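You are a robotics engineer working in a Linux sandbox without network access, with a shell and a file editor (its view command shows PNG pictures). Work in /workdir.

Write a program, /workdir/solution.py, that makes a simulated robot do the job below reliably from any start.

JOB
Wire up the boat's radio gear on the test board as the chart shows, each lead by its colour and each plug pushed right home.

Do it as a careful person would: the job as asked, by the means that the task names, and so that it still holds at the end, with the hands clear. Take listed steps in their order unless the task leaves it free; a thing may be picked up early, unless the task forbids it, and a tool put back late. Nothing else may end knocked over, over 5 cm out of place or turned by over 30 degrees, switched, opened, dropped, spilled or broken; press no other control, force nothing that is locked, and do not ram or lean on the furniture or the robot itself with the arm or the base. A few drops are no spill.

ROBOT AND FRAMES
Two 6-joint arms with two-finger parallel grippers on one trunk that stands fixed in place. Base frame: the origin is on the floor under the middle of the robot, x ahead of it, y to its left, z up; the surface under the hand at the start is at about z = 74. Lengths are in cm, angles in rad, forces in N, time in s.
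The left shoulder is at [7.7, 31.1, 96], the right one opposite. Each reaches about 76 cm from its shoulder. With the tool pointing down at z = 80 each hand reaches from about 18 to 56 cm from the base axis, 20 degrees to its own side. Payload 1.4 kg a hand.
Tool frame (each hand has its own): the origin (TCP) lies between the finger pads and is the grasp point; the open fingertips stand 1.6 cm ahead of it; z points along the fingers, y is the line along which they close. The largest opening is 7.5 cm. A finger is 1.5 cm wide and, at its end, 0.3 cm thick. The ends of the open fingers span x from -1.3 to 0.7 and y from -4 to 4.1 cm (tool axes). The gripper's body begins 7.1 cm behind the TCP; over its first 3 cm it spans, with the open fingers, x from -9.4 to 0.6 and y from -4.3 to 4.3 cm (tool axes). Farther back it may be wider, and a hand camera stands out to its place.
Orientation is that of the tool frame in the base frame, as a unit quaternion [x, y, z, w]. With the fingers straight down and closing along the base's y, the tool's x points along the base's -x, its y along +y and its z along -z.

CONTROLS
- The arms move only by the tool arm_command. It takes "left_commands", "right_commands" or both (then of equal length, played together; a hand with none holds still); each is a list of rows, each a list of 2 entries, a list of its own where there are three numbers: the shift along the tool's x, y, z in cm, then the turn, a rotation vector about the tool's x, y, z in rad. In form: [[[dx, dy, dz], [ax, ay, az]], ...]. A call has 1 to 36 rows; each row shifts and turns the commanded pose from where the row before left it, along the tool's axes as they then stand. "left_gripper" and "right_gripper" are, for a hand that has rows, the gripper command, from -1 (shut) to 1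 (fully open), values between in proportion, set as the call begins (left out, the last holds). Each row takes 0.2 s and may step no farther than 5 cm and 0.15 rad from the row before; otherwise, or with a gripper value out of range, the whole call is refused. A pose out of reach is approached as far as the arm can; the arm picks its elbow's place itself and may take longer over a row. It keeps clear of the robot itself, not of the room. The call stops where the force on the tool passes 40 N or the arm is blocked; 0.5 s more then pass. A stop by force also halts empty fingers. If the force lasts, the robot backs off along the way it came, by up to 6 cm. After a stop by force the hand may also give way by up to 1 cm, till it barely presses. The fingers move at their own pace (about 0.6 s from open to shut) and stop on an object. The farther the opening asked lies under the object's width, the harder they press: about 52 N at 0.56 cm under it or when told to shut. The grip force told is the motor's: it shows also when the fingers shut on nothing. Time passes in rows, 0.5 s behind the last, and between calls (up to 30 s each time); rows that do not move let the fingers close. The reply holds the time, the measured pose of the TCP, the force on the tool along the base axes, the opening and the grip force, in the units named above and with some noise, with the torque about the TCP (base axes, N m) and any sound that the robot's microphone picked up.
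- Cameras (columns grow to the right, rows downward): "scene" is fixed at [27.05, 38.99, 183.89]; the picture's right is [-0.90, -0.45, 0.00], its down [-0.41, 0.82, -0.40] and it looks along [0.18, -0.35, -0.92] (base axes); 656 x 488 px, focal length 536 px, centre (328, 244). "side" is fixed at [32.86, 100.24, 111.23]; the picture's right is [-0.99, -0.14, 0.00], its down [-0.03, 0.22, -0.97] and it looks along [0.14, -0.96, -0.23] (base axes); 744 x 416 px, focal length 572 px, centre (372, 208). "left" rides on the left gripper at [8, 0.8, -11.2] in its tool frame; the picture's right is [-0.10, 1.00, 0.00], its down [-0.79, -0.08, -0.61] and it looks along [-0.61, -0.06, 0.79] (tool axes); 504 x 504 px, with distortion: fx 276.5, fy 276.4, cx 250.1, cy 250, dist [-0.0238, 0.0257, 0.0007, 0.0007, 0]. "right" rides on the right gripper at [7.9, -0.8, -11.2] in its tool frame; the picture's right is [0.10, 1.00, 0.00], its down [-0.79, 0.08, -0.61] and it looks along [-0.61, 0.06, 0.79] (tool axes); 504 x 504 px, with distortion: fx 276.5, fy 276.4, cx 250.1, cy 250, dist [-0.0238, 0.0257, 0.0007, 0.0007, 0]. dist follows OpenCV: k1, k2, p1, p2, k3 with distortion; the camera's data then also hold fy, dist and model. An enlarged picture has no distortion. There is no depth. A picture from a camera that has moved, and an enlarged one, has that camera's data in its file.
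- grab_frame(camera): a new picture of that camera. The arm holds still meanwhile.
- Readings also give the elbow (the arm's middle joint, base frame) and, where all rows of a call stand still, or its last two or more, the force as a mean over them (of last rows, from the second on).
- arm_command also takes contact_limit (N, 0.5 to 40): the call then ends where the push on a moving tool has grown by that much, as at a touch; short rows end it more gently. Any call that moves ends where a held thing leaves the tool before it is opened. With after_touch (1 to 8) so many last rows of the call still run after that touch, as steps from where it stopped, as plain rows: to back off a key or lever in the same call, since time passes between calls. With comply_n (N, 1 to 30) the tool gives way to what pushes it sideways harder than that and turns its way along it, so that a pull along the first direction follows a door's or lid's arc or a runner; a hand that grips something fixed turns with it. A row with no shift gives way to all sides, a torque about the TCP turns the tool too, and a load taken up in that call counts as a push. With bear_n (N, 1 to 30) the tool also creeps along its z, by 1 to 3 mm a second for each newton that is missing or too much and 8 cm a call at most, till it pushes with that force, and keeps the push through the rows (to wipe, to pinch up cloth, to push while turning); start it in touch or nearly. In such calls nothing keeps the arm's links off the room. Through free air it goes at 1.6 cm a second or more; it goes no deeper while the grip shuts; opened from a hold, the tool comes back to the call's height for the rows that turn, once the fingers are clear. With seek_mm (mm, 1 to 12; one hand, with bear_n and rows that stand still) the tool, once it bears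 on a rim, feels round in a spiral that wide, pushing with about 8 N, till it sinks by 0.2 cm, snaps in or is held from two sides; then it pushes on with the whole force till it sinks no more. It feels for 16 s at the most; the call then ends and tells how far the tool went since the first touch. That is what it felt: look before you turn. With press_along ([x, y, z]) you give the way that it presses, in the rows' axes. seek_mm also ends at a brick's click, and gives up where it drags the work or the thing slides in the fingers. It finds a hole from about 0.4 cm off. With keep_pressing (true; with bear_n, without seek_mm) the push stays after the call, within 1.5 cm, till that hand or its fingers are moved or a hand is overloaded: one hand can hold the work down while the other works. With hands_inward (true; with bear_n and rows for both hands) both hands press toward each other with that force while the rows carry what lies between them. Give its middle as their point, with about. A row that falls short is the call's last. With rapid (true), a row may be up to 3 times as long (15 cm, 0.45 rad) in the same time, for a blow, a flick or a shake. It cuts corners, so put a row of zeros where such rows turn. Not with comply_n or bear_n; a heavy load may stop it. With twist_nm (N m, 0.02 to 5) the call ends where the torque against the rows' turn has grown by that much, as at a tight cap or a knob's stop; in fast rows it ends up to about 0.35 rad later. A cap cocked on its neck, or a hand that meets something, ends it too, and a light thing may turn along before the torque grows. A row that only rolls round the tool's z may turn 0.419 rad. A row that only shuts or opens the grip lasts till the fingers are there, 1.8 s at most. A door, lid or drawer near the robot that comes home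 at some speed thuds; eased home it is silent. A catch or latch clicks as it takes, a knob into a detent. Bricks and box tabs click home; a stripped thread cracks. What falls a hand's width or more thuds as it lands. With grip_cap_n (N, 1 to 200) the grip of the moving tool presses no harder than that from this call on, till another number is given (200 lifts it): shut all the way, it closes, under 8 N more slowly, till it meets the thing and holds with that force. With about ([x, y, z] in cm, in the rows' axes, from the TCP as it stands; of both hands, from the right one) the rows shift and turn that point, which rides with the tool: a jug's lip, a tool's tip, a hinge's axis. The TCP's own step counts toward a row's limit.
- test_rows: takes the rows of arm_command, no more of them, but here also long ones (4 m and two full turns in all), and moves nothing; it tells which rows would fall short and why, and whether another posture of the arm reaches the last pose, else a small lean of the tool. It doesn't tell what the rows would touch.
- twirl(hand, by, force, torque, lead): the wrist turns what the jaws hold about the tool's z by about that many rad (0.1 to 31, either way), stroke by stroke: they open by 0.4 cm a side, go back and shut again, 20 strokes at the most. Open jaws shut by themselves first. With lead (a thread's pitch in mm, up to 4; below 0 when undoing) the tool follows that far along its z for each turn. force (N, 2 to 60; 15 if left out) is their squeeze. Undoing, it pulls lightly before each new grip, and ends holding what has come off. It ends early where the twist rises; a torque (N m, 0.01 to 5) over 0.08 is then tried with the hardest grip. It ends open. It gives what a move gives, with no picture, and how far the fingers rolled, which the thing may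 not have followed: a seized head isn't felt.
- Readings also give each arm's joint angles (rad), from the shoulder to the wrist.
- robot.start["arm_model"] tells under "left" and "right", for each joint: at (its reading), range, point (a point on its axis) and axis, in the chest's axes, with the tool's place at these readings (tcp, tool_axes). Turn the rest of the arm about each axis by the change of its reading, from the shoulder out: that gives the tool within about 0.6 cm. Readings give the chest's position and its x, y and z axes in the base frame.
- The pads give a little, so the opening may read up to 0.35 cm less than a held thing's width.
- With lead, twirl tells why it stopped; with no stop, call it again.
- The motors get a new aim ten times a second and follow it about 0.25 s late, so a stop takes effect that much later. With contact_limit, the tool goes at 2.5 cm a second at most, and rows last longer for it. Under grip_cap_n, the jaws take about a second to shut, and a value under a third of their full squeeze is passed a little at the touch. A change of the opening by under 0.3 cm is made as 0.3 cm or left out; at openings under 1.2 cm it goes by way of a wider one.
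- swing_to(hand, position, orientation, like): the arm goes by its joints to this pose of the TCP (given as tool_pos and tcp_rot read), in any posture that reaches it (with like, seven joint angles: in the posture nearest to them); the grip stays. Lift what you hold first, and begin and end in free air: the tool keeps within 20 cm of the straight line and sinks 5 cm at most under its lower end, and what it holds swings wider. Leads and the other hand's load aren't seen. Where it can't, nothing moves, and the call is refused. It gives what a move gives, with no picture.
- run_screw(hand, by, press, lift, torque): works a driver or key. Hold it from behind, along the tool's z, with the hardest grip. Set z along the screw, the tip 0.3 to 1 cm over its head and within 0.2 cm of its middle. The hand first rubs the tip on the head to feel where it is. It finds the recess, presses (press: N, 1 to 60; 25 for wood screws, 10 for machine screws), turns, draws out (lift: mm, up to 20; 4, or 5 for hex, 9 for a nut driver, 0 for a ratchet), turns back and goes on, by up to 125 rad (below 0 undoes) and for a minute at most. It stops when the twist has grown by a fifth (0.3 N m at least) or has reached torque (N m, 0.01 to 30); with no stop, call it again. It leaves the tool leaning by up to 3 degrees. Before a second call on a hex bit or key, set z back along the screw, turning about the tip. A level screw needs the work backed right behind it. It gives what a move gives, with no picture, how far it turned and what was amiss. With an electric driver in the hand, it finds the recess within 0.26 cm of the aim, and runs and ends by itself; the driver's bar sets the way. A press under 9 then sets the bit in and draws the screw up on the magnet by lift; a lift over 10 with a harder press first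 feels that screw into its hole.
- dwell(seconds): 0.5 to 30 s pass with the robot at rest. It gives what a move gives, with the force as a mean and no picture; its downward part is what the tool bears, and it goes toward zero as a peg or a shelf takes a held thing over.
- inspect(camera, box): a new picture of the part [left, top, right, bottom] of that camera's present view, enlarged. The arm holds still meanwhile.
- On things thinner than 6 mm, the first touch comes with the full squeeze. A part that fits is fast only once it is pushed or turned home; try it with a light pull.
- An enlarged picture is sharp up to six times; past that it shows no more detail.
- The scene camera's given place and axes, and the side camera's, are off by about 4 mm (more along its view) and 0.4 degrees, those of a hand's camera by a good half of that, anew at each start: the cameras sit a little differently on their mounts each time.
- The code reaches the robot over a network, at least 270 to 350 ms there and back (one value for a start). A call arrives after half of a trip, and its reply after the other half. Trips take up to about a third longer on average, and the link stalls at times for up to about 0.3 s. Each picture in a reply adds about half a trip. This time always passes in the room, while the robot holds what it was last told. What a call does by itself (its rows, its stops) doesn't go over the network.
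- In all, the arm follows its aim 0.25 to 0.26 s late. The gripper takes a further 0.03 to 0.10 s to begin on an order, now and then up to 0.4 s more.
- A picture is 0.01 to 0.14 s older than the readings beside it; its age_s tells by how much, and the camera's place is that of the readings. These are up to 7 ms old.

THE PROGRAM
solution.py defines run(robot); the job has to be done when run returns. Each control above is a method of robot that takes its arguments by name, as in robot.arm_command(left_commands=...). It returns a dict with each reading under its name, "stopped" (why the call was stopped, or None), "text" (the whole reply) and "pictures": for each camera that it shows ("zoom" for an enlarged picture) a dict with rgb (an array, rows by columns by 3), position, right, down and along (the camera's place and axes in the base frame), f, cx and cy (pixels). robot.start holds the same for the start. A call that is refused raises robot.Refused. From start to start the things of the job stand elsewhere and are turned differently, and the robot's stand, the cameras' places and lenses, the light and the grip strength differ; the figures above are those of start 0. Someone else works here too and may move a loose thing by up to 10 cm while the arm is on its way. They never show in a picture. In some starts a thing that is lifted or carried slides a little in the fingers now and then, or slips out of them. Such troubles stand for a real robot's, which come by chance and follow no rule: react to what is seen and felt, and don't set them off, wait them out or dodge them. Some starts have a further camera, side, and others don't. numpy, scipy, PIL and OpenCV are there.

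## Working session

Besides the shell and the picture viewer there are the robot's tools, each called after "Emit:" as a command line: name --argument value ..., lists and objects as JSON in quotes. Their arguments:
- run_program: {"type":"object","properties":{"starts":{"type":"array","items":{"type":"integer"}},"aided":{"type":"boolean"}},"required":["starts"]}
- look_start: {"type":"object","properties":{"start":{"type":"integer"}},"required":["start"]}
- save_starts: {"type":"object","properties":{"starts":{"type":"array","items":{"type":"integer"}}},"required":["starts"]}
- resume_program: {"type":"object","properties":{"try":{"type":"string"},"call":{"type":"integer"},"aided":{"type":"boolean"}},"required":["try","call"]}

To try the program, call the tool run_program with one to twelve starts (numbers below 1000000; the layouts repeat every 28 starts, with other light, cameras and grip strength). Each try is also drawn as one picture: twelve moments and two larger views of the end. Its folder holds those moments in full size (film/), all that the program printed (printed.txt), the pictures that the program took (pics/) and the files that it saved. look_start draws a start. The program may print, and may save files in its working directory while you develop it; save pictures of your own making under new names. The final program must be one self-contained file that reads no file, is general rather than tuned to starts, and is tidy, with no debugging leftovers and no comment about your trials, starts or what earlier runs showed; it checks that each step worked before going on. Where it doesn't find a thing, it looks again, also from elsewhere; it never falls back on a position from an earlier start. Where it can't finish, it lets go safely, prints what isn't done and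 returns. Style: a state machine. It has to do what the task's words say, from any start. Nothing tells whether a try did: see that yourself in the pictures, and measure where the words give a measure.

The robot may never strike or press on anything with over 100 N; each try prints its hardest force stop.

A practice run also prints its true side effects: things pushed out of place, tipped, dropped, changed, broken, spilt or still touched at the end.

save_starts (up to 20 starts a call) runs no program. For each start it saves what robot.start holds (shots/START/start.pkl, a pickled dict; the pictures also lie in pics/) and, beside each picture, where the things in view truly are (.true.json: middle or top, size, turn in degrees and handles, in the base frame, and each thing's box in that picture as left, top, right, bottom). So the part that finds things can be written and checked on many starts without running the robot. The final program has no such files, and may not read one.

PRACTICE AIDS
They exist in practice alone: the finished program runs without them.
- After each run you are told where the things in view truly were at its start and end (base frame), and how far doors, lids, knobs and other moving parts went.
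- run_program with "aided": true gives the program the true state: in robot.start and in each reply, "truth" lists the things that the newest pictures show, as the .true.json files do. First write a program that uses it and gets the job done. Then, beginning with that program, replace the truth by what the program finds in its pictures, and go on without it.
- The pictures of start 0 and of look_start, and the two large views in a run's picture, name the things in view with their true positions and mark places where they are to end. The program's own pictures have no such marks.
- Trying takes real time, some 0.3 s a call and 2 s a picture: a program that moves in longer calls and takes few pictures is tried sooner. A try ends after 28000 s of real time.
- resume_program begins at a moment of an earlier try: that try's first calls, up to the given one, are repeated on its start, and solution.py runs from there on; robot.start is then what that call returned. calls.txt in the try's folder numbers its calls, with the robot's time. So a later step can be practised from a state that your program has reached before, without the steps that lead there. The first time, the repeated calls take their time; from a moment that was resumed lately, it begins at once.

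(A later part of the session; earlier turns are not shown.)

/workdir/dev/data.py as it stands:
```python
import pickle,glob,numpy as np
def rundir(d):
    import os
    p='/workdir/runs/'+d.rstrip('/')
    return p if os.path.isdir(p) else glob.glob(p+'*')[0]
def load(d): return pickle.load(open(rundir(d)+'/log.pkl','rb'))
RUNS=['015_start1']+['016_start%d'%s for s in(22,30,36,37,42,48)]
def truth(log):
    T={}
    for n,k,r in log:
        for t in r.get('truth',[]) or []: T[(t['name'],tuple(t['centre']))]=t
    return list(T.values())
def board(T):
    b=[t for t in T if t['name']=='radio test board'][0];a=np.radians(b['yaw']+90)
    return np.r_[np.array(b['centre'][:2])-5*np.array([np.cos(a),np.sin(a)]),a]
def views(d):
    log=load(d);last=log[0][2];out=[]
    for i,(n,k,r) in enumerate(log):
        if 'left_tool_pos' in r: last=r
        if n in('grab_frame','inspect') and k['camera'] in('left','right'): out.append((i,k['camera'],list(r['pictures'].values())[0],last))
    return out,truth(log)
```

```bash
cd /workdir && cat src/c_arms.py; cat build.sh; cat dev/plan1.py; cat dev/mkstate.py
```

```text
# ---------------------------------------------------------------------------- the arms
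class Setback(Exception):
    """A step did not work; the job lets go, looks again and goes on."""


class Stop(Setback):
    """The robot ended a move because it met too much force."""


class Arm:
    """One arm. Poses are in the board's frame and corrected for the error of the readings."""

    def __init__(self, rig, side):
        self.rig, self.side = rig, side
        self.skew = np.eye(4)                 # from the hand as read to the hand as it is
        self.aim = self.joints
        self.opening = FULL_OPENING
        self.white = None
        self.camera_shifts = [np.zeros(3)]    # estimates of the camera's place on its mount
        self.camera_mount = inverse(self.reading) @ self.camera_of(rig.reply['pictures'][side])
        self.lens = rig.reply['pictures'][side]

    @staticmethod
    def camera_of(picture):
        return frame(picture['position'],
                     np.stack([picture['right'], picture['down'], picture['along']], 1))

    @property
    def joints(self):
        return np.delete(np.array(self.rig.reply[self.side + '_joint angles'], float), 2)

    @property
    def reading(self):
        return frame(self.rig.reply[self.side + '_tool_pos'],
                     Rotation.from_quat(self.rig.reply[self.side + '_tcp_rot']).as_matrix())

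    @property
    def pose(self):
        return inverse(self.rig.board) @ self.reading @ self.skew

    @property
    def width(self):
        return self.rig.reply[self.side + '_grip_width']

    def solve(self, pose):
        return joints_for(self.side, self.rig.board @ pose @ inverse(self.skew))

    def margin(self, *poses):
        """The least room of the joints in these poses, and of the camera before the stand."""
        margins = []
        for pose in poses:
            x, y, z = (self.rig.board @ pose @ inverse(self.skew) @ self.camera_mount)[:3, 3]
            beyond = np.array([x - max(0, 2.5 - abs(y) / 5), z]) - STAND_CORNER
            margins += [joint_margin(self.solve(pose)), (np.linalg.norm(beyond.clip(0)) - 3.8) / 10]
        return min(margins)

    def lag_at(self, pose):
        """What to add to the aim to make up for falling short of this pose."""
        return np.clip(self.solve(pose) - joints_for(self.side, self.reading), -0.1, 0.1)

    def push(self, pose, tool_point, force):
        return deflection(self.side, self.solve(pose), tool_point, self.rig.board[:3, :3] @ force)

    def swing(self, pose):
        """Goes by the joints through free air."""
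        joints = np.clip(self.solve(pose), JOINT_MIN + 0.03, JOINT_MAX - 0.03)
        goal = tool_pose(self.side, joints)
        self.rig.call('swing_to', hand=self.side, position=goal[:3, 3].tolist(),
                      orientation=Rotation.from_matrix(goal[:3, :3]).as_quat().tolist(),
                      like=np.insert(joints, 2, 0).tolist())
        self.aim = joints

    def track(self, poses, step=3.0, lag=0.0):
        """Aims, row by row, along straight lines from the present aim through the poses;
        step is the rows' length, for all lines or for each."""
        last = inverse(self.rig.board) @ tool_pose(self.side, self.aim - lag) @ self.skew
        aims = []
        for pose, length in zip(poses, np.broadcast_to(step, len(poses))):
            move = inverse(last) @ pose
            count = int(max(np.linalg.norm(move[:3, 3]), np.linalg.norm(rotation_of(move)) * 25)
                        / length) + 1
            aims += [np.clip(self.solve(between(last, pose, (row + 1) / count)) + lag,
                             JOINT_MIN + 0.01, JOINT_MAX - 0.01) for row in range(count)]
            last = pose
        return aims

    def move(self, *poses, step=3.0, lag=0.0, rest=2):
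        aims = self.track(poses, step, lag)
        self.rig.play({self: aims + aims[-1:] * rest})

    def tow(self, *poses):
        """Moves in short legs, and no farther once something holds the hand back."""
        aims = self.track(poses, 2.2)
        for first in range(0, len(aims), 3):
            self.rig.play({self: aims[first:first + 3]})
            lag = np.linalg.norm((tool_pose(self.side, self.aim) - self.reading)[:3, 3])
            dev('tow', lag)  # dev
            if lag > 3.5:
                self.aim = self.joints
                raise Setback('the lead is caught')

    def set_opening(self, opening):
        self.opening = opening
        self.rig.play({self: [self.aim] * 4})

    def look(self, points=None, radius=None):
        """A picture from the hand's camera: all of it, or what lies round these points."""
        if points is None:
            picture = self.rig.call('grab_frame', camera=self.side)['pictures'][self.side]
        else:
            local = apply(inverse(self.pose @ self.camera_mount), points)
            scales = self.lens['f'] / local[:, 2:].clip(1)
            low, high = ((local[:, :2] - radius) * scales).min(0), ((local[:, :2] + radius) * scales).max(0)
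            half, size = min(max(high - low) / 2, 240), np.array(self.lens['rgb'].shape[1::-1])
            middle = np.clip([self.lens['cx'], self.lens['cy']] + (low + high) / 2, half, size - half)
            box = np.r_[middle - half, middle + half].round().astype(int).tolist()
            picture = self.rig.call('inspect', camera=self.side, box=box)['pictures']['zoom']
        if self.white is None:
            self.white = table_shade(picture['rgb'])
        mount = inverse(self.reading) @ self.camera_of(picture)
        view = View(picture, mount, self.pose, self.width, self.white)
        shift = camera_shift(view) if points is not None and self.width > 2 else None
        dev('camera shift', shift) if self.width > 2 else 0  # dev
        if shift is not None and np.linalg.norm(shift) < 0.55:
            self.camera_shifts.append(shift)
        view.mount = frame(np.median(self.camera_shifts, 0)) @ mount
        return view

    def believe(self, pose):
        """Takes the hand to be at this pose."""
        self.skew = inverse(self.reading) @ self.rig.board @ pose


class Rig:
    """The robot: its newest readings, both arms, and where the board stands before it."""

    def __init__(self, robot):
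        self.robot, self.reply = robot, robot.start
        self.heard = ''
        self.board = on_table(50, -5, 0)      # a first guess, to aim the cameras by
        self.arms = [Arm(self, side) for side in SIDES]

    def other(self, arm):
        return self.arms[arm is self.arms[0]]

    def call(self, control, **arguments):
        try:
            reply = getattr(self.robot, control)(**arguments)
        except self.robot.Refused as refusal:
            raise Setback(f'{control} was refused: {refusal}') from refusal
        self.heard += str(reply.get('heard') or '')
        if 'left_tool_pos' in reply:
            self.reply = reply
        if reply.get('stopped'):
            for arm in self.arms:
                arm.aim = arm.joints
            raise Stop(f'{control} stopped: {reply["stopped"]}')
        return reply

    def play(self, tracks):
        """Plays equally long lists of joint aims, one for each moving arm."""
        rows = {arm: [] for arm in tracks}
        poses = {arm: [tool_pose(arm.side, aim) for aim in [arm.aim] + aims]
                 for arm, aims in tracks.items()}
        for index in range(len(next(iter(tracks.values())))):
            pairs = {arm: path[index:index + 2] for arm, path in poses.items()}
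            moves = [inverse(start) @ end for start, end in pairs.values()]
            count = int(max(max(np.linalg.norm(move[:3, 3]) / 4.8,
                                np.linalg.norm(rotation_of(move)) / 0.145) for move in moves)) + 1
            for (arm, pair), part in product(pairs.items(), range(count)):
                move = inverse(between(*pair, part / count)) @ between(*pair, (part + 1) / count)
                rows[arm].append([move[:3, 3].tolist(), rotation_of(move).tolist()])
        for arm, aims in tracks.items():
            arm.aim = aims[-1]
        for first in range(0, len(next(iter(rows.values()))), 36):
            arguments = {}
            for arm in tracks:
                arguments[arm.side + '_commands'] = rows[arm][first:first + 36]
                arguments[arm.side + '_gripper'] = 2 * arm.opening / FULL_OPENING - 1
            self.call('arm_command', **arguments)


#!/bin/bash
# build.sh [final] | [RESUME_PKL]
cd /workdir
if [ "$1" = final ]; then cat src/*.py | grep -v '# dev$' > solution.py
else (cat src/*.py; echo "DEV_RESUME='$1'; DEV_FULL=${FULL:-False}; DEV_PEEK=${PEEK:-False}"; cat dev/draw.py dev/wrap.py $EXTRA) > solution.py; fi
python -m py_compile solution.py
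"""plan on the surveys stored in the first exploratory runs"""
import sys,time,types;sys.path.insert(0,'/workdir/dev')
from replay import *
from data import *
G=current();G['dev']=lambda *a:None;globals().update({k:v for k,v in G.items() if not k.startswith('__')})
def rd(r,h): return frame(r[h+'_tool_pos'],Rotation.from_quat(r[h+'_tcp_rot']).as_matrix())
def cam(p): return frame(p['position'],np.stack([p['right'],p['down'],p['along']],1))
def show(t):
    if not t: return None
    g=t.grip;return '%s %s %.0f %s %s back=%d op %.1f cost %.1f sock %s'%(t.piece.colour,t.piece.centre[:2],np.degrees(t.piece.yaw),g.arm.side,np.degrees([g.pitch,g.roll,g.twist]),g.backward,g.opening,t.cost,t.socket)+(' spot %s %.0f summit %s'%(t.spot.centre[:2],np.degrees(t.spot.yaw),t.summit) if t.spot else '')
ims=[]
for d in RUNS[:6]:
    V,T=views(d);S=load(d)[0][2];vs=[]
    for i,h,pic,r in V[:3]:
        tool=rd(r,h);mount=inverse(rd(S,h))@cam(S['pictures'][h]);B0=on_table(49,-5,0)
        v=View(pic,mount,inverse(B0)@tool,r[h+'_grip_width'],table_shade(pic['rgb']))
        search_board(v,16,.3);s=fit_board(v,v.tool,3);vs.append(v)
    sv=Survey(vs,{});print(d,board(T),[(p.colour[0],round(p.score,2)) for p in sv.plugs]);im=draw_survey(sv)
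    rig=Rig(types.SimpleNamespace(start=S));rig.board=on_table(*board(T))
    P=lambda p:tuple(int(a) for a in (539-(p[1]-MAP_ORIGIN[1])/CELL,279-(p[0]-MAP_ORIGIN[0])/CELL))
    for c in ('yellow','blue'):
        t0=time.time();L=Lead(sv,rig,c);t=L.parting_task() if c=='yellow' else L.next_task(4,[]);print('  ',show(t),'%.1fs'%(time.time()-t0))
        if L.plugs:
            for q in sv.trace_cord(min(L.plugs,key=lambda p:p.centre[0]),32): cv2.circle(im,P(q),1,(255,255,255),-1)
        if t and t.spot: cv2.arrowedLine(im,P(t.spot.tail),P(t.spot.centre+2.5*direction(t.spot.yaw)),(0,160,0) if c=='green' else (200,0,0),2,tipLength=.3)
    ims.append(im)
from PIL import Image
Image.fromarray(np.vstack([np.hstack(ims[i:i+3]) for i in(0,3)])).save('/workdir/v/t.png')
"""python dev/mkstate.py RUN CALL... : replays RUN and pickles the job as the (last) state entered at that call -> /workdir/runs/RUN/stCALL.pkl"""
import sys,os,io,contextlib;sys.path.insert(0,'/workdir/dev')
from data import load,rundir
run=sys.argv[1];want=[int(x) for x in sys.argv[2:]];d=rundir(run);log=load(run);os.makedirs('/tmp/rp',exist_ok=True);os.chdir('/tmp/rp')
sys.modules['old']=type(sys)('old');G=sys.modules['old'].__dict__;exec(open(d+'/solution.py').read(),G);n=[0]
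class Ref(Exception): pass
class R:
    start=log[0][2];Refused=Ref
    def __getattr__(s,name):
        def f(**k):
            n[0]+=1
            if n[0]>max(want) or log[n[0]][0]!=name: raise KeyboardInterrupt
            return log[n[0]][2]
        return f
def hook(job,state):
    if n[0] in want:
        r=job.rig.robot;job.rig.robot=None
        G['_P'](open(f'{d}/st{n[0]}.pkl','wb')).dump((job,state.__name__));job.rig.robot=r;print(n[0],state.__name__,file=sys.stderr)
G['dev_state']=hook;G['dev_survey']=lambda *a:0
try:
    with contextlib.redirect_stdout(io.StringIO()): G['run'](R())
except KeyboardInterrupt: pass
```

```bash
cd /workdir && sed -n 1,330p src/b_vision.py
```

```text
# ---------------------------------------------------------------------------- pictures
def sample(image, pixels, border=cv2.BORDER_REPLICATE):
    """The image at rows of (column, row) positions."""
    pixels = pixels.astype(np.float32)
    return cv2.remap(image, pixels[..., 0], pixels[..., 1], cv2.INTER_LINEAR, borderMode=border)


def raw_shades(rgb):
    levels = np.log(cv2.GaussianBlur(rgb.astype(np.float32), (0, 0), 0.6) + 6)
    red, green, blue = np.moveaxis(levels, -1, 0)
    return np.stack([levels.mean(-1), red - green, blue - green], -1)


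def table_shade(rgb):
    """The commonest bright colour in the part of the picture that the hand leaves free."""
    shades = raw_shades(rgb)[:len(rgb) * 2 // 5:2, ::2].reshape(-1, 3)
    shades = shades[shades[:, 0] > np.percentile(shades[:, 0], 85) - 0.5]
    shade = np.median(shades, 0)
    for spread in (0.15, 0.08, 0.05):
        shade = np.median(shades[np.linalg.norm((shades - shade)[:, 1:], axis=1) < spread], 0)
    return shade


class View:
    """A hand camera's picture, without distortion and colour cast. `tool` places the hand,
    and so the camera, in the frame that the view is asked about."""

    def __init__(self, picture, mount, tool, opening, white):
        rgb, self.focal = picture['rgb'], picture['f']
        self.centre = np.array([picture['cx'], picture['cy']]) - 0.5
        if np.any(picture.get('dist')):
            lens = np.array([[self.focal, 0, self.centre[0]],
                             [0, picture.get('fy', self.focal), self.centre[1]], [0, 0, 1]])
            plain = lens.copy()
            plain[1, 1] = self.focal
            maps = cv2.initUndistortRectifyMap(lens, np.array(picture['dist']), None, plain,
                                               rgb.shape[1::-1], cv2.CV_32FC1)
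            rgb = cv2.remap(rgb, *maps, cv2.INTER_LINEAR, borderMode=cv2.BORDER_REPLICATE)
        self.rgb = cv2.GaussianBlur(rgb.astype(np.float32), (0, 0), 0.7)
        self.shades = raw_shades(rgb) - white.astype(np.float32)
        upper = self.shades[:len(rgb) * 2 // 5]
        plain = upper[np.linalg.norm(upper[..., 1:], axis=-1) < 0.1, 0]
        self.shades[..., 0] -= (np.percentile(plain, 65) if len(plain) > upper[..., 0].size / 5
                                else np.percentile(self.shades[..., 0], 90))
        self.mount, self.tool, self.opening = mount, tool, opening

    @property
    def eye(self):
        return apply(self.tool, self.mount[:3, 3])

    def project(self, points):
        camera = self.tool @ self.mount
        local = (points - camera[:3, 3]) @ camera[:3, :3]
        return self.centre + self.focal * local[..., :2] / np.maximum(local[..., 2:], 0.1)

    def rays(self, pixels):
        flat = (pixels - self.centre) / self.focal
        ahead = np.ones(flat.shape[:-1] + (1,))
        return np.concatenate([flat, ahead], -1) @ (self.tool @ self.mount)[:3, :3].T

    def scale_at(self, points):
        """Pixels per cm."""
        return self.focal / np.linalg.norm(points - self.eye, axis=-1)

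    def unhidden(self):
        """1 where the hand does not hide the room."""
        mask = np.ones(self.shades.shape[:2], np.float32)
        parts = [[[x, y, z] for x in (-9.4, 0.8) for y in (-6.5, 6.5) for z in (-6.8, -16)]]
        for sign, pair in product((1, -1), zip(FINGER_SECTIONS, FINGER_SECTIONS[1:])):
            parts.append([[x, sign * (self.opening / 2 + y), z + 0.35] for z, front, thick in pair
                          for x in (front, 0.8) for y in (-0.25, thick + 0.25)])
        for corners in parts:
            outline = np.clip(self.project(apply(self.tool, corners)), -4000, 4000)
            cv2.fillConvexPoly(mask, cv2.convexHull(outline.astype(np.int32)), 0)
        return mask

    def lead_mask(self, colour):
        """From 0 to 1, how much each pixel has a lead's colour."""
        own = np.array(LEAD_SHADES[colour], np.float32)
        along = self.shades[..., 1:] @ own / (own @ own)
        aside = abs(self.shades[..., 1:] @ np.array([-own[1], own[0]])) / (own @ own)
        return np.clip(2.2 * (along - aside) - 0.35, 0, 1)


# ---------------------------------------------------------------------------- the board
def cast(origin, rays):
    """For each ray: the row of BOARD_SHADES that it meets, and after how many ray lengths."""
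    slope = 1 / np.where(abs(rays) < 1e-9, 1e-9, rays)[..., None, :]
    low, high = (BOARD_BOXES[:, :3] - origin) * slope, (BOARD_BOXES[:, 3:] - origin) * slope
    entries = np.minimum(low, high)
    near, far = entries.max(-1), np.maximum(low, high).min(-1)
    lengths = np.where((near < far) & (near > 0), near, np.inf)
    box, length = lengths.argmin(-1), lengths.min(-1)
    top = np.take_along_axis(entries.argmax(-1), box[..., None], -1)[..., 0] == 2
    return np.where(np.isfinite(length), box + len(BOARD_BOXES) * top, -1), length


def board_edges():
    """Points along the edges of the board's boxes, and the edges' directions."""
    points, tangents = [], []
    for box, axis in product(BOARD_BOXES, range(3)):
        first, second = [other for other in range(3) if other != axis]
        run = np.arange(box[axis] + 0.4, box[axis + 3] - 0.3, 0.8 if axis == 1 else 0.45)
        for a, b in product(box[first::3], box[second::3]):
            edge = np.empty((len(run), 3))
            edge[:, axis], edge[:, first], edge[:, second] = run, a, b
            points.append(edge)
            tangents.append(np.tile(np.eye(3)[axis], (len(run), 1)))
    return np.vstack(points), np.vstack(tangents)


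EDGE_POINTS, EDGE_TANGENTS = board_edges()


def search_board(view, span, swing):
    """Shifts and turns the view over the table to where the modules' colours fit best."""
    patches = {-1: [[-2.5, y, 0] for y in range(-26, 27, 2)],
               0: [[0, y, 1.2] for y in range(-26, 27)]}
    for index, box in enumerate(BOARD_BOXES[1:], 1):
        across = np.arange(box[1] + 0.5, box[4])
        patches[index] = [[0, y, z] for y in across for z in (2.7, box[5] - 0.5)]
        patches[index + len(BOARD_BOXES)] = [[x, y, box[5]] for y in across for x in (0.5, 3.8, 6)]
    small, free = view.shades[::2, ::2], view.unhidden()[::2, ::2]
    likeness = {row: free * (np.exp(-(((small - BOARD_SHADES[row]) * SHADE_WEIGHTS) ** 2).sum(-1)
                                    / 0.06) - 0.25) for row in patches}
    shifts = np.array([[x, y, 0] for x in np.arange(-span, span + 0.1, 0.6)
                       for y in np.arange(-span, span + 0.1, 0.6)])
    best, board = -np.inf, np.eye(4)
    for yaw in np.arange(-swing, swing + 0.01, 0.035):
        scores = sum(sample(cv2.GaussianBlur(likeness[row].astype(np.float32), (0, 0), 1),
                            view.project(shifts[:, None] + apply(turned(UP * yaw), points)) / 2,
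                            cv2.BORDER_CONSTANT).sum(1) for row, points in patches.items())
        if scores.max() > best:
            best, board = scores.max(), frame(shifts[scores.argmax()]) @ turned(UP * yaw)
    view.tool = inverse(board) @ view.tool


def locate_steps(profiles, half):
    """In each row of values: where they fall most between neighbouring windows, counted
    from the row's middle, and by how much."""
    sums = np.cumsum(np.pad(profiles, ((0, 0), (1, 0))), 1)
    falls = (2 * sums[:, half:-half] - sums[:, :-2 * half] - sums[:, 2 * half:]) / half
    nearness = 1 - 0.25 * np.linspace(-1, 1, falls.shape[1]) ** 2
    at = (falls * nearness).argmax(1).clip(1, falls.shape[1] - 2)
    before, peak, after = (falls[np.arange(len(at)), at + step] for step in (-1, 0, 1))
    fraction = np.clip((before - after) / np.minimum(2 * (before - 2 * peak + after), -1e-6), -1, 1)
    return at + fraction - (falls.shape[1] - 1) / 2, peak


def match_board_edges(view, free, reach):
    """The board's visible edge points, where the picture has them, their normals there,
    and which of them were found."""
    pixels = view.project(EDGE_POINTS)
    normals = unit(view.project(EDGE_POINTS + 0.05 * EDGE_TANGENTS) - pixels)[:, ::-1] * [1, -1]
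    back, fore = (cast(view.eye, view.rays(pixels + step * normals))[0] for step in (-1.5, 1.5))
    shown = ((back != fore) & (cast(view.eye, EDGE_POINTS - view.eye)[1] > 0.99)
             & (sample(free, pixels[None], cv2.BORDER_CONSTANT)[0] > 0.99))
    points, pixels, normals = EDGE_POINTS[shown], pixels[shown], normals[shown]
    if len(points) == 0:
        return points, pixels, normals, np.zeros(0, bool)
    base = BOARD_SHADES[fore[shown]] * SHADE_WEIGHTS
    contrast = BOARD_SHADES[back[shown]] * SHADE_WEIGHTS - base
    scale = view.scale_at(points)
    window = max(0.25, 3.2 / np.median(scale))
    spacing = (reach + window) * scale / 30
    lines = pixels[:, None] + np.outer(spacing, np.arange(-30, 31))[..., None] * normals[:, None]
    shades = sample(view.shades, lines) * SHADE_WEIGHTS - base[:, None]
    profiles = (shades * contrast[:, None]).sum(-1) / (contrast ** 2).sum(-1)[:, None]
    offsets, falls = locate_steps(profiles.clip(-0.5, 1.5), round(30 * window / (reach + window)))
    return points, pixels + (offsets * spacing)[:, None] * normals, normals, falls > 0.3


def fit_board(view, expected, slack):
    """Moves the view until the board's edges fit; returns the share that do. The hand is
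    thought to be near `expected`, give or take `slack` for the board's place on the table."""
    spread = np.array([0.05 + slack / 50, 0.04, 0.04, 0.6 + slack, 0.6 + slack, 0.45])
    pivot, free = apply(expected, SKEW_PIVOT), view.unhidden()

    def place(state):
        view.tool = (frame(pivot + state[3:]) @ turned(UP * state[0]) @ turned([*state[1:3], 0])
                     @ frame(-pivot) @ expected)

    def errors():
        return ((view.project(points) - pixels) * normals).sum(1)

    def residuals(state):
        place(state)
        return np.r_[0.6 * robust(errors() / tolerance)[found], state / spread]

    turn = rotation_of(view.tool @ inverse(expected))
    state = np.r_[turn[2], turn[:2], apply(view.tool, SKEW_PIVOT) - pivot]
    for reach in (1.3, 0.9, 0.6, 0.4, 0.25):
        points, pixels, normals, found = match_board_edges(view, free, reach)
        if found.sum() < 30:
            return 0.0
        tolerance = np.maximum(0.8, reach * view.scale_at(points) / 4)
        state = best_fit(residuals, state, spread.clip(0, 1))
        place(state)
    return (found & (abs(errors()) < np.maximum(1.2, 0.1 * view.scale_at(points)))).mean()


def refit_board(view, slack):
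    """The best of fit_board from several starts round where the hand is thought to be."""
    expected, fits = view.tool, []
    changes = np.diag([1, 1.2, 0.06])
    for (x, y, yaw), z in product([np.zeros(3), *changes, *-changes], (0, -1.2, 1.2)):
        view.tool = (frame(expected[:3, 3] + [x, y, z]) @ turned(UP * yaw)
                     @ frame(-expected[:3, 3]) @ expected)
        fits.append((fit_board(view, expected, slack), view.tool))
    dev('refit', np.array([share for share, _ in fits]))  # dev
    share, view.tool = max(fits, key=lambda fit: fit[0])
    return share


# ---------------------------------------------------------------------------- the table
CELL = 0.2
MAP_ORIGIN = np.array([-34.0, -54.0])
MAP_POINTS = np.moveaxis(np.mgrid[:280, :540], 0, -1) * CELL + MAP_ORIGIN


def cells_of(points):
    cells = np.round((np.asarray(points)[..., :2] - MAP_ORIGIN) / CELL).astype(int)
    return tuple(np.moveaxis(cells.clip(0, np.array(MAP_POINTS.shape[:2]) - 1), -1, 0))


def look_up(chart, points):
    """A map of the table at the points' x and y."""
    return chart[cells_of(points)]


@dataclass
class Plug:
    """A plug, or a piece of its cord that stands in for it."""
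    colour: str
    centre: np.ndarray        # of its body
    yaw: float                # where its pin points
    score: float = 0.0
    remainder: float = 0.0    # of a piece of cord: how far ahead of it the plug is

    @property
    def tail(self):
        """Where the cord comes out."""
        return self.centre - (BODY_LENGTH / 2 + RELIEF_LENGTH) * direction(self.yaw)


def seated_plug(colour, socket):
    return Plug(colour, np.array([-BODY_LENGTH / 2, socket, SOCKET_HEIGHT]), 0.0)


def plug_template():
    """Points about a lying plug's centre with weights: for its body and cord, against
    anything of its colour beside and before them."""
    groups = [(1.0, product(np.linspace(-1.1, 1.1, 7), (-0.4, 0, 0.4))),
              (0.3, product((-1.9, -2.3, -2.7, -3.1), (0,))),
              (-0.6, product((-1, 0, 1), (-1.25, -1, 1, 1.25))),
              (-0.5, product((2.3, 2.7, 3.1), (-0.3, 0, 0.3))),
              (-0.3, product((-2.4, -2.9), (-0.8, 0.8)))]
    points, weights = [], []
    for weight, group in groups:
        group = [[x, y, 0] for x, y in group]
        points += group
        weights += [weight / len(group)] * len(group)
    return np.array(points), np.array(weights)


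TEMPLATE_POINTS, TEMPLATE_WEIGHTS = plug_template()


def find_plugs(view, colour, places):
    """The plugs of a colour that lie at any of these places, the likeliest first. Other
    cords may run across them."""
    own = view.lead_mask(colour) * view.unhidden()
    others = np.max([view.lead_mask(other) for other in CHART if other != colour], 0)
    covered = np.clip(own + 0.75 * cv2.dilate(others, np.ones((3, 3))) * view.unhidden(), 0, 1)

    def at(mask, points):
        return sample(mask, view.project(points), cv2.BORDER_CONSTANT)

    disc = np.array([0.4 * direction(yaw) for yaw in np.arange(6) * np.pi / 3] + [np.zeros(3)])
    places = places[np.concatenate([at(covered, part[None])[0] for part in
                                    np.array_split(places, len(places) // 30000 + 1)]) > 0.3]
    if len(places):
        around = places[:30000, None] + disc
        places = places[:30000][(at(covered, around).mean(1) > 0.6) & (at(own, around).mean(1) > 0.1)]
    if not len(places):
        return []
    yaws, wanted = rad(np.arange(-180, 180, 6)), TEMPLATE_WEIGHTS.clip(0)
    scores = np.zeros((len(yaws), len(places)))
    for row, yaw in zip(scores, yaws):
        points = places[:, None] + apply(turned(UP * yaw), TEMPLATE_POINTS)
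        shown = at(own, points)
        row += at(covered, points) @ wanted + shown @ (TEMPLATE_WEIGHTS - wanted)
        row *= shown @ wanted > 0.6
    plugs = []
    while scores.max() > 0.95:
        turn, place = np.unravel_index(scores.argmax(), scores.shape)
        plugs.append(Plug(colour, places[place], yaws[turn], scores.max()))
        scores[:, np.linalg.norm(places - places[place], axis=1) < 2.8] = 0
    return plugs


def find_cord(view, piece):
    """The stretch of cord nearest to where this one is expected; None if there is none."""
    mask = view.lead_mask(piece.colour) * view.unhidden()
    offsets, turns = np.arange(-2.5, 2.51, 0.05), np.arange(-0.5, 0.51, 0.05)
    centres = piece.centre + np.outer(offsets, direction(piece.yaw + np.pi / 2))
    scores = np.array([sample(mask, view.project(
        centres[:, None] - UP * (BODY_RADIUS - CORD_RADIUS)
        + np.outer(np.linspace(-1.5, 1.5, 15), direction(piece.yaw + turn))),
        cv2.BORDER_CONSTANT).mean(1) for turn in turns])
    scores = ndimage.gaussian_filter(scores, 1.5) - 0.04 * abs(offsets)
    turn, offset = np.unravel_index(scores.argmax(), scores.shape)
    if scores.max() > 0.4:
        return replace(piece, centre=centres[offset], yaw=piece.yaw + turns[turn])


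def map_points(height):
    return np.dstack([MAP_POINTS, np.full(MAP_POINTS.shape[:2], height)])


def distance_to(region):
    """Signed distance of each cell of the map from a region."""
    if not region.any():
        return np.full(region.shape, 99.0)
    outside, inside = (cv2.distanceTransform(part.astype(np.uint8), cv2.DIST_L2, 5)
                       for part in (~region, region))
    return (outside - inside) * CELL


def without_thin_parts(region, radius):
```

```bash
cd /workdir && sed -n 330,600p src/b_vision.py
```

```text
def without_thin_parts(region, radius):
    return distance_to(distance_to(region) < -radius) < radius


class Survey:
    """What lies on the table, in the board's frame, from views fitted to the board."""

    def __init__(self, views, seated):
        self.views = views
        self.seated = {socket: colour for socket, colour in seated.items()
                       if self.shows_seated(colour, socket)}
        points = map_points(0.3)
        sharpness = np.zeros(points.shape[:2])
        shades = np.zeros(points.shape, np.float32)
        self.cords = {colour: np.zeros(points.shape[:2], bool) for colour in CHART}
        for view in views:
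            pixels = view.project(points)
            shown = sample(view.unhidden(), pixels, cv2.BORDER_CONSTANT) > 0.99
            shown &= cast(view.eye, points - view.eye)[1] > 1
            better = shown & (view.scale_at(points) > sharpness)
            sharpness[better] = view.scale_at(points)[better]
            shades[better] = sample(view.shades, pixels)[better]
            for colour, cord in self.cords.items():
                cord[better] = (sample(view.lead_mask(colour), pixels) > 0.3)[better]
        self.seen = sharpness > 0
        self.chart_obstacles(cv2.GaussianBlur(shades, (0, 0), 1))
        for cord in self.cords.values():
            cord &= self.room > 0
        self.clutter = {colour: distance_to(np.any([self.cords[other] for other in CHART
                                                    if other != colour], 0))
                        for colour in CHART}      # the distance from the other leads
        self.plugs = [plug for colour in CHART for plug in self.loose_plugs(colour)]
        self.overhead = distance_to(self.raised_parts())

    def shows_seated(self, colour, socket):
        """False if the views that have this socket in them show no plug in it."""
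        body = seated_plug(colour, socket).centre + np.outer(np.linspace(-1.3, 0.7, 9), EX)
        shown = []
        for view in self.views:
            pixels = view.project(body + np.outer([-0.4, 0, 0.4], EY)[:, None])
            if sample(view.unhidden(), pixels, cv2.BORDER_CONSTANT).min() > 0.99:
                shown.append(sample(view.lead_mask(colour), pixels).mean(1).max())
        dev('seated?', colour, socket, np.array(shown))  # dev
        return max(shown, default=1) > 0.3

    def chart_obstacles(self, shades):
        """Finds the free table, and the distance from low things, tall things and walls."""
        plain = (np.linalg.norm(shades[..., 1:], axis=-1) < 0.14) & (shades[..., 0] > -0.7)
        bulky = without_thin_parts(self.seen & ~plain, 1.5)
        parts, _ = ndimage.label(bulky)
        bulky &= (np.bincount(parts.ravel()) * CELL ** 2 > 25)[parts]
        parts, _ = ndimage.label(without_thin_parts(self.seen & ~bulky, 1.2))
        table = parts == np.bincount(parts[parts > 0], minlength=2).argmax()
        self.room = -distance_to(table)
        columns = np.flatnonzero(table.any(0))
        x, y = MAP_POINTS[table.argmax(0)[columns], columns].T
        self.edge = best_fit(lambda line: robust(np.polyval(line, y) - x), [0, np.median(x)])
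        bulky &= self.inland(MAP_POINTS) > 1
        outline = np.zeros(table.shape, np.uint8)
        cv2.fillConvexPoly(outline, cv2.convexHull(cv2.findNonZero(table.astype(np.uint8))), 1)
        low = ndimage.binary_fill_holes(without_thin_parts(
            bulky & (shades[..., 1] > 0.3) & (shades[..., 2] > -0.3 * shades[..., 1]), 0.6))
        tall = without_thin_parts(bulky & (distance_to(low) > 1), 1)
        self.obstacles = [(3.0, distance_to(low) - 0.3), (10.5, distance_to(tall) - 0.7),
                          (50.0, distance_to(without_thin_parts(tall & (outline == 0), 2)))]

    def inland(self, points):
        """How far points lie from the table's front edge."""
        return points[..., 0] - np.polyval(self.edge, points[..., 1])

    def loose_plugs(self, colour):
        """The plugs of a lead that lie on the table, each from the view that shows it best."""
        places = map_points(BODY_RADIUS)[(self.room > -0.8) & (self.obstacles[0][1] > 0)
                                         & (MAP_POINTS[..., 0] < 10)]
        found = []
        for view in self.views:
            taken = [view.project(np.array([-2, y, SOCKET_HEIGHT])) for y in self.seated]
            for plug in find_plugs(view, colour, places):
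                scale, pixel = view.scale_at(plug.centre), view.project(plug.centre)
                if (cast(view.eye, plug.centre - view.eye)[1] > 1
                        and all(np.linalg.norm(pixel - other) > 1.8 * scale for other in taken)):
                    found.append((plug.score + 0.2 * np.log(scale), plug))
        plugs = []
        for _, plug in sorted(found, key=lambda entry: -entry[0]):
            if all(np.linalg.norm(plug.centre - other.centre) > 2.8 for other in plugs):
                plugs.append(plug)
        return plugs[:sum(y not in self.seated for y in CHART[colour])]

    def raised_parts(self):
        """The cells over which a seated plug stands, or its cord before it reaches the table."""
        region = np.zeros(self.room.shape, bool)
        for socket, colour in self.seated.items():
            plug = seated_plug(colour, socket)
            points = np.vstack([plug.centre + np.outer(np.arange(-4, 2), EX),
                                self.trace_cord(plug, 10)])
            region[cells_of(points)] = True
        return region

    def trace_cord(self, plug, length):
        """Points a cm apart along a plug's cord, as far as it can be followed."""
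        masks = [cv2.dilate(view.lead_mask(plug.colour) * view.unhidden(), np.ones((3, 3)))
                 for view in self.views]
        turns = np.linspace(-0.45, 0.45, 9)
        paths, yaws, gains = plug.tail[None, None], np.array([plug.yaw + np.pi]), np.zeros((1, 1))
        for step in range(1, int(length)):
            parents = np.repeat(np.arange(len(paths)), len(turns))
            bends = np.tile(turns, len(paths))
            yaws = yaws[parents] + bends
            points = paths[parents, -1] + np.stack([np.cos(yaws), np.sin(yaws), 0 * yaws], 1)
            points[:, 2] = np.interp(step, (2, 12), (plug.centre[2], CORD_RADIUS))
            shown = np.max([sample(mask, view.project(points[None]), cv2.BORDER_CONSTANT)[0]
                            for mask, view in zip(masks, self.views)], 0)
            shown *= (look_up(self.room, points) > -0.3) | (step < 6)
            retraced = (np.linalg.norm(paths[parents, :-3] - points[:, None], axis=2) < 0.8).any(1)
            totals = gains[parents, -1] + shown * ~retraced - 0.35 - 0.8 * bends ** 2
            order = np.argsort(-totals)
            cells = np.round(np.c_[points[order, :2] / 0.3, yaws[order] / 0.2])
            kept = order[np.sort(np.unique(cells, axis=0, return_index=True)[1])[:300]]
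            paths = np.concatenate([paths[parents[kept]], points[kept, None]], 1)
            gains, yaws = np.c_[gains[parents[kept]], totals[kept]], yaws[kept]
        best, end = np.unravel_index(gains.argmax(), gains.shape)
        return paths[best, :end + 1]

    def clearance(self, centres, radii):
        """The least room between these spheres and anything that stands on the table."""
        boxes = np.vstack([BOARD_BOXES, BOARD_FITTINGS]
                          + [[-4, y - 0.6, 0, 0, y + 0.6, 4.3] for y in self.seated])
        beyond = np.maximum(boxes[:, :3] - centres[:, None], centres[:, None] - boxes[:, 3:])
        room = (np.linalg.norm(beyond.clip(0), axis=-1) + beyond.max(-1).clip(None, 0)).min(1)
        for height, distance in self.obstacles:
            room = np.minimum(room, np.maximum(look_up(distance, centres), centres[:, 2] - height))
        return (room - radii).min()


# ---------------------------------------------------------------------------- close-ups
def find_edges(view, values, pixels, normals, reach):
    """Where `values` falls along the normals, within `reach` pixels, and whether it does."""
    steps = np.arange(-reach - 4, reach + 4.1, 0.5)
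    lines = pixels[:, None] + steps[:, None] * normals[:, None]
    offsets, falls = locate_steps(sample(values, lines), 6)
    near = np.round(offsets[:, None] + len(steps) // 2 + np.arange(-5, 6)).astype(int)
    slopes = np.linalg.norm(np.gradient(sample(view.rgb, lines), axis=1), axis=2)
    slopes = np.take_along_axis(slopes, near, 1)
    weights = np.clip(slopes - 0.5 * slopes.max(1, keepdims=True), 1e-9, None)
    edges = pixels + ((weights * steps[near]).sum(1) / weights.sum(1))[:, None] * normals
    inside = ((edges > 3) & (edges < np.array(values.shape[::-1]) - 4)).all(1)
    return edges, inside & (falls > 0.15)


def plug_frame(state):
    """From the body's centre, yaw and rise; x runs toward the pin."""
    return frame(state[:3]) @ turned(UP * state[3]) @ turned(-EY * state[4])


def plug_outline(view, state):
    """Points of a plug's outline as the view sees it, their pixels and outward normals."""
    pose = plug_frame(state)
    eye = apply(inverse(pose), view.eye)
    away, facing = np.hypot(*eye[1:]), np.arctan2(eye[2], eye[1])

    def around(x, radius, angle):
        x, radius, angle = np.broadcast_arrays(x, radius, facing + angle)
        return np.stack([x, radius * np.cos(angle), radius * np.sin(angle)], -1)

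    curves, half = [], BODY_LENGTH / 2
    for x, radius in ((np.linspace(half - 0.1, 0.15 - half, 14), np.full(14, BODY_RADIUS)),
                      (np.linspace(-half - 0.15, -half - 0.8, 4), np.linspace(0.397, 0.295, 4))):
        taper = (radius[-1] - radius[0]) / (x[-1] - x[0])
        limb = np.arccos(np.clip((radius[0] + taper * (eye[0] - x[0])) / away, -1, 1))
        curves += [(around(x, radius, angle), around(x, radius + 0.02, angle))
                   for angle in (limb, -limb)]
    limb = np.arccos(min(1, BODY_RADIUS / away))
    for x, radius in ((half, BODY_RADIUS), (0.05 - half, BODY_RADIUS - 0.015)):
        arc = (limb, 2 * np.pi - limb) if (eye[0] - x) * x > 0 else (-limb, limb)
        angles = np.linspace(*arc, 22)[1:-1]
        curves.append((around(x, radius, angles), around(x * 1.02, radius, angles)))
    outline = []
    for points, beyond in curves:
        pixels = view.project(apply(pose, points))
        normals = unit(np.gradient(pixels, axis=0))[:, ::-1] * [1, -1]
        outward = ((view.project(apply(pose, beyond)) - pixels) * normals).sum(1)
        outline.append((points, pixels, normals * np.sign(outward)[:, None]))
    return [np.vstack(part) for part in zip(*outline)]


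def fit_plug(view, colour, guess, spread, start=None, held=False):
    """A plug's state (see plug_frame) from its outline, and the share of it that fits."""
    own = np.array(LEAD_SHADES[colour], np.float32)
    values = (np.clip(view.shades[..., 1:] @ own / (own @ own), 0.05, 1.3)
              * np.clip(view.shades[..., 0] + 2.3, 0, 1))
    state = np.array(guess if start is None else start, float)
    scale = view.scale_at(state[:3])

    def errors(state):
        return ((view.project(apply(plug_frame(state), points)) - edges) * normals).sum(1)

    def residuals(state):
        return np.r_[robust(errors(state) / tolerance)[found] * tolerance / (0.04 * scale),
                     (state - guess) / spread]

    for reach in (0.3, 0.2, 0.12, 0.07, 0.04):
        points, pixels, normals = plug_outline(view, state)
        edges, found = find_edges(view, values, pixels, normals, max(3, round(reach * scale)))
        visible = (abs(points[:, 1]) < 0.45) | (points[:, 0] < -1.15) | (not held)
        found &= visible
        tolerance = max(1.2, reach * scale / 3)
        state = best_fit(residuals, state, spread)
    return state, (found & (abs(errors(state)) < max(1.2, 0.035 * scale))).sum() / visible.sum()


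def search_ring(view, guess, span):
    """Where, within `span` of the guess, the board's face looks most like a socket's ring."""
    offsets = np.arange(-span - 0.85, span + 0.86, 0.05)
    grid = np.stack(np.broadcast_arrays(0, offsets, offsets[:, None]), -1)
    face = sample(np.log(view.rgb.min(-1) + 8), view.project(guess + grid))
    radii = np.hypot(*np.mgrid[-17:18, -17:18]) * 0.05
    scores = cv2.matchTemplate(face, ((radii > 0.3) & (radii < RING_RADIUS)).astype(np.float32),
                               cv2.TM_CCOEFF_NORMED)
    row, column = np.unravel_index(scores.argmax(), scores.shape)
    return guess + grid[row + 17, column + 17]


def fit_ring(view, guess):
    """The centre of the pale ring round a socket, and the share of its rim that fits."""
    angles = np.linspace(0, 2 * np.pi, 72, endpoint=False)
    rim = RING_RADIUS * np.stack([0 * angles, np.cos(angles), np.sin(angles)], 1)
    values, scale = np.log(view.rgb.min(-1) + 8), view.scale_at(guess)
    centre = np.array(guess, float)

    def errors(centre):
        return ((view.project(centre + rim) - edges) * normals).sum(1)

    def residuals(centre):
        return np.r_[robust(errors(centre) / tolerance)[found] * tolerance / (0.03 * scale),
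                     (centre - guess) / [0.12, 0.4, 0.4]]

    for reach in (0.25, 0.15, 0.1, 0.06, 0.04):
        pixels = view.project(centre + rim)
        normals = unit(pixels - view.project(centre))
        edges, found = find_edges(view, values, pixels, normals, max(3, round(reach * scale)))
        tolerance = max(0.7, reach * scale / 4)
        centre = best_fit(residuals, centre, 0.3)
    return centre, (found & (abs(errors(centre)) < max(1, 0.02 * scale))).mean()


def camera_shift(view):
    """How far the camera sits from its given place on the hand, told by where the open
    fingers' ends show against the table; None if they do not show clearly."""
    offsets = np.arange(-0.9, 0.9, 0.02)
    grid = np.stack(np.broadcast_arrays(0, offsets, offsets[:, None]), -1)
    heels = FINGER_HEEL + np.outer([1, -1], EY) * (view.opening / 2 + 0.15)
    shown = []
    for heel in heels:
        level = sample(view.shades[..., 0], view.project(apply(view.tool, heel + grid)))
        dark, light = np.percentile(level, [4, 75])
        parts, _ = ndimage.label(level < (dark + light) / 2)
        finger = parts == np.bincount(parts[0][parts[0] > 0], minlength=2).argmax()
        end = np.count_nonzero(finger.sum(1) > 4)
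        if light - dark < 0.8 or not 12 < end < len(offsets) - 5 or finger[end - 8].sum() > 30:
            return None
        shown.append(heel + [0, offsets[finger[end - 8]].mean(), offsets[end]])
    pixels = view.project(apply(view.tool, shown))
    return best_fit(lambda shift: np.r_[
        (view.project(apply(view.tool, heels - shift)) - pixels).ravel(), shift / 0.3], np.zeros(3))
```

```bash
cd /workdir && time python dev/plan1.py 2>&1 | cut -c1-220; cat dev/wrap.py | head -90; cat dev/maps.py; ls runs/029_start6
```

```text
015_start1 [53.06 -3.28  0.16] [('b', np.float64(1.28)), ('b', np.float64(1.24)), ('y', np.float64(1.3)), ('y', np.float64(1.25)), ('g', np.float64(1.27)), ('r', np.float64(1.3))]
   yellow [-12.2 -15.2] -90 right [20.  0.  0.] back=0 op 3.2 cost 6.1 sock None spot [ -6.  -38.6] -96 summit None 0.9s
   blue [-5.2 27.8] 78 left [ 35.   0. -12.] back=0 op 3.2 cost 1.6 sock 12.0 0.3s
016_start22 [51.28 -9.93 -0.17] [('b', np.float64(1.3)), ('b', np.float64(1.23)), ('y', np.float64(1.3)), ('y', np.float64(1.3)), ('g', np.float64(1.3)), ('r', np.float64(1.27))]
   yellow [-14.  -25.8] -78 right [20.  0.  0.] back=0 op 3.2 cost 0.4 sock None spot [ -6.  -41.4] -72 summit None 0.3s
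   blue [-11.4  16.4] 96 right [35.  0.  0.] back=0 op 3.2 cost 1.0 sock 5.8 0.3s
016_start30 [ 48.1  -15.87   0.03] [('b', np.float64(1.3)), ('b', np.float64(1.25)), ('y', np.float64(1.3)), ('y', np.float64(1.29)), ('g', np.float64(1.3)), ('r', np.float64(1.27))]
   yellow [-18.8 -15.8] -54 right [20.  0.  0.] back=0 op 3.2 cost 4.0 sock None spot [ -6. -40.] -84 summit None 0.3s
   blue [-21.  14.] 114 right [35.  0.  0.] back=0 op 3.2 cost 0.7 sock 5.8 0.3s
016_start36 [46.98 -6.03 -0.17] [('b', np.float64(1.26)), ('b', np.float64(1.25)), ('y', np.float64(1.3)), ('y', np.float64(1.3)), ('g', np.float64(1.25)), ('r', np.float64(1.28))]
   yellow [-11.4 -16.6] -72 right [20.  0.  0.] back=1 op 3.2 cost 0.7 sock None spot [ -8.8 -41.4] -96 summit None 0.5s
   blue [-21.6  15. ] 102 right [35.  0.  0.] back=0 op 3.2 cost 1.3 sock 5.8 0.3s
016_start37 [48.14 -6.01  0.12] [('b', np.float64(1.29)), ('b', np.float64(1.29)), ('y', np.float64(1.3)), ('y', np.float64(1.3)), ('g', np.float64(1.29)), ('r', np.float64(1.28))]
   yellow [ -8.8 -14.4] -96 right [20.  0.  0.] back=1 op 3.2 cost 2.6 sock None spot [-24.2 -40. ] -120 summit None 0.7s
   blue [-4.6 17.4] 72 right [35.  0.  0.] back=0 op 3.2 cost 0.9 sock 5.8 0.3s
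016_start42 [ 50.49 -12.85  -0.19] [('b', np.float64(1.29)), ('b', np.float64(1.27)), ('y', np.float64(1.28)), ('y', np.float64(1.07)), ('g', np.float64(1.3)), ('r', np.float64(1.26))]
   yellow [ -9.  -30.4] -78 right [20.  0.  0.] back=0 op 3.2 cost 2.2 sock None spot [ -6. -40.] -84 summit None 0.3s
   blue [-11.  17.] 96 right [35.  0.  0.] back=0 op 3.2 cost 1.0 sock 5.8 0.3s


# ======================= dev only =======================
import pickle as _pk, time as _tm, traceback as _tb
np.set_printoptions(precision=2, suppress=True, linewidth=220)
_LOG = []; _OUT = open('dev.txt', 'w'); _T0 = _tm.time(); _NS = [0]
class _P(_pk.Pickler):
    def persistent_id(s, o): return o.__name__ if isinstance(o, type) and globals().get(o.__name__) is o and o.__module__ == __name__ else None
    def reducer_override(s, o):
        if type(o).__module__ == __name__ and not isinstance(o, type): return object.__new__, (type(o),), o.__dict__
        return NotImplemented
class U(_pk.Unpickler):
    def persistent_load(s, n): return globals()[n]
def dev(*a):
    print(len(_LOG), *[('%.2f' % x if isinstance(x, (float, np.floating)) else x) for x in a], file=_OUT, flush=True)
def dev_state(job, state):
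    dev('==', state.__name__, 'real %.0f' % (_tm.time() - _T0), 't', job.rig.reply.get('time_s'))
    if state.__name__ in ('look_over', 'choose', 'line_up'):
        r = job.rig.robot; job.rig.robot = None; sv = job.survey
        if state.__name__ == 'look_over' and sv: job.survey = True
        if state.__name__ == 'look_over' or DEV_FULL: _P(open('state%d.pkl' % len(_LOG), 'wb')).dump((job, state.__name__))
        job.rig.robot = r; job.survey = sv
def dev_survey(job):
    from PIL import Image
    Image.fromarray(draw_survey(job.survey)).save('map%02d.png' % _NS[0]); _NS[0] += 1
    b = job.rig.board
    dev('board', b[:2, 3], np.degrees(rotation_of(b)[2]), 'skews', *[np.r_[a.skew[:3, 3], np.degrees(rotation_of(a.skew))] for a in job.rig.arms])
    dev('plugs', *['%s(%.1f,%.1f,%.0f|%.2f)' % (p.colour[0], *p.centre[:2], np.degrees(p.yaw), p.score) for p in job.survey.plugs], 'seated', list(job.seated))
def dev_task(t):
    g = t.grip
    dev('TASK', t.piece.colour, t.piece.centre[:2], np.degrees(t.piece.yaw).round(), g.arm.side, np.degrees([g.pitch, g.roll, g.twist]), g.backward, g.opening, 'cost', t.cost, 'socket', t.socket, t.spot and ('spot', t.spot.centre[:2], round(np.degrees(t.spot.yaw))), t.summit, t.piece.remainder or None)
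def dev_peek(job):
    if not DEV_PEEK: return
    for c in ('scene', 'side'):
        if c in job.rig.robot.start['pictures']:
            r = job.rig.robot.grab_frame(camera=c)
            dev('peek', *['%s%s%.0f' % (t['name'][0], apply(inverse(job.rig.board), t['centre']), t['yaw'] + 90) for t in r.get('truth', []) if t['name'] == job.task.piece.colour + ' plug'])
class _Robot:
    def __init__(s, r): s.r = r; s.start = r.start; s.Refused = r.Refused
    def __getattr__(s, n):
        def f(**k):
            try: r = getattr(s.r, n)(**k)
            except s.Refused as e: dev('REFUSED', n, e); raise
            _LOG.append((n, k, dict(r)))
            if r.get('stopped'): dev('STOPPED', n, r['stopped'])
            if r.get('heard'): dev('heard', r['heard'])
            return r
        return f
_print = print
def print(*a, **k):
    if 'file' in k or str(a[0])[:8] in ('All eigh', 'Not done'): _print(*a, **k)
    if 'file' not in k: _print(len(_LOG), '!!', *a, file=_OUT, flush=True)
MOST_ROUNDS = min(MOST_ROUNDS, 20)
def run(robot):
    r = _Robot(robot)
    try:
        if DEV_RESUME:
            job, st = U(open(DEV_RESUME, 'rb')).load(); job.rig.robot = r
            for k, v in vars(Job.__new__(Job)).items(): job.__dict__.setdefault(k, v)
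            job.run(getattr(job, st))
        else: Job(r).run()
    except Exception: dev(_tb.format_exc()); _print(_tb.format_exc()[-600:])
    dev('END real %.0f' % (_tm.time() - _T0))
    _pk.dump([('start', {}, dict(robot.start))] + _LOG, open('log.pkl', 'wb'))
import sys,glob,numpy as np
from PIL import Image,ImageDraw
sys.path.insert(0,'/workdir/dev');from data import rundir;d=rundir(sys.argv[1]);F=sorted(glob.glob(d+'/map*.png'))
if len(sys.argv)>2: F=[F[int(i)] for i in sys.argv[2:]]
I=[]
for f in F:
    im=Image.open(f).crop((20,40,520,250));ImageDraw.Draw(im).text((2,2),f[-6:-4],fill=(255,255,0));I.append(np.array(im))
c=min(3,len(I))
while len(I)%c: I.append(I[0]*0)
Image.fromarray(np.vstack([np.hstack(I[i:i+c]) for i in range(0,len(I),c)])).save('/workdir/v/m.png')
calls.txt
dev.txt
film
film.png
log.pkl
map00.png
map01.png
map02.png
map03.png
map04.png
map05.png
map06.png
map07.png
map08.png
map09.png
map10.png
map11.png
map12.png
map13.png
map14.png
map15.png
map16.png
map17.png
map18.png
map19.png
map20.png
pics
printed.txt
slim.pkl
solution.py
state0.pkl
state107.pkl
state144.pkl
state185.pkl
state220.pkl
state23.pkl
state249.pkl
state275.pkl
state327.pkl
state353.pkl
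state388.pkl
state414.pkl
state440.pkl
state466.pkl
state498.pkl
state503.pkl
state528.pkl
state553.pkl
state578.pkl
state59.pkl
state84.pkl
real	0m27.686s
user	0m26.501s
sys	0m1.589s
```

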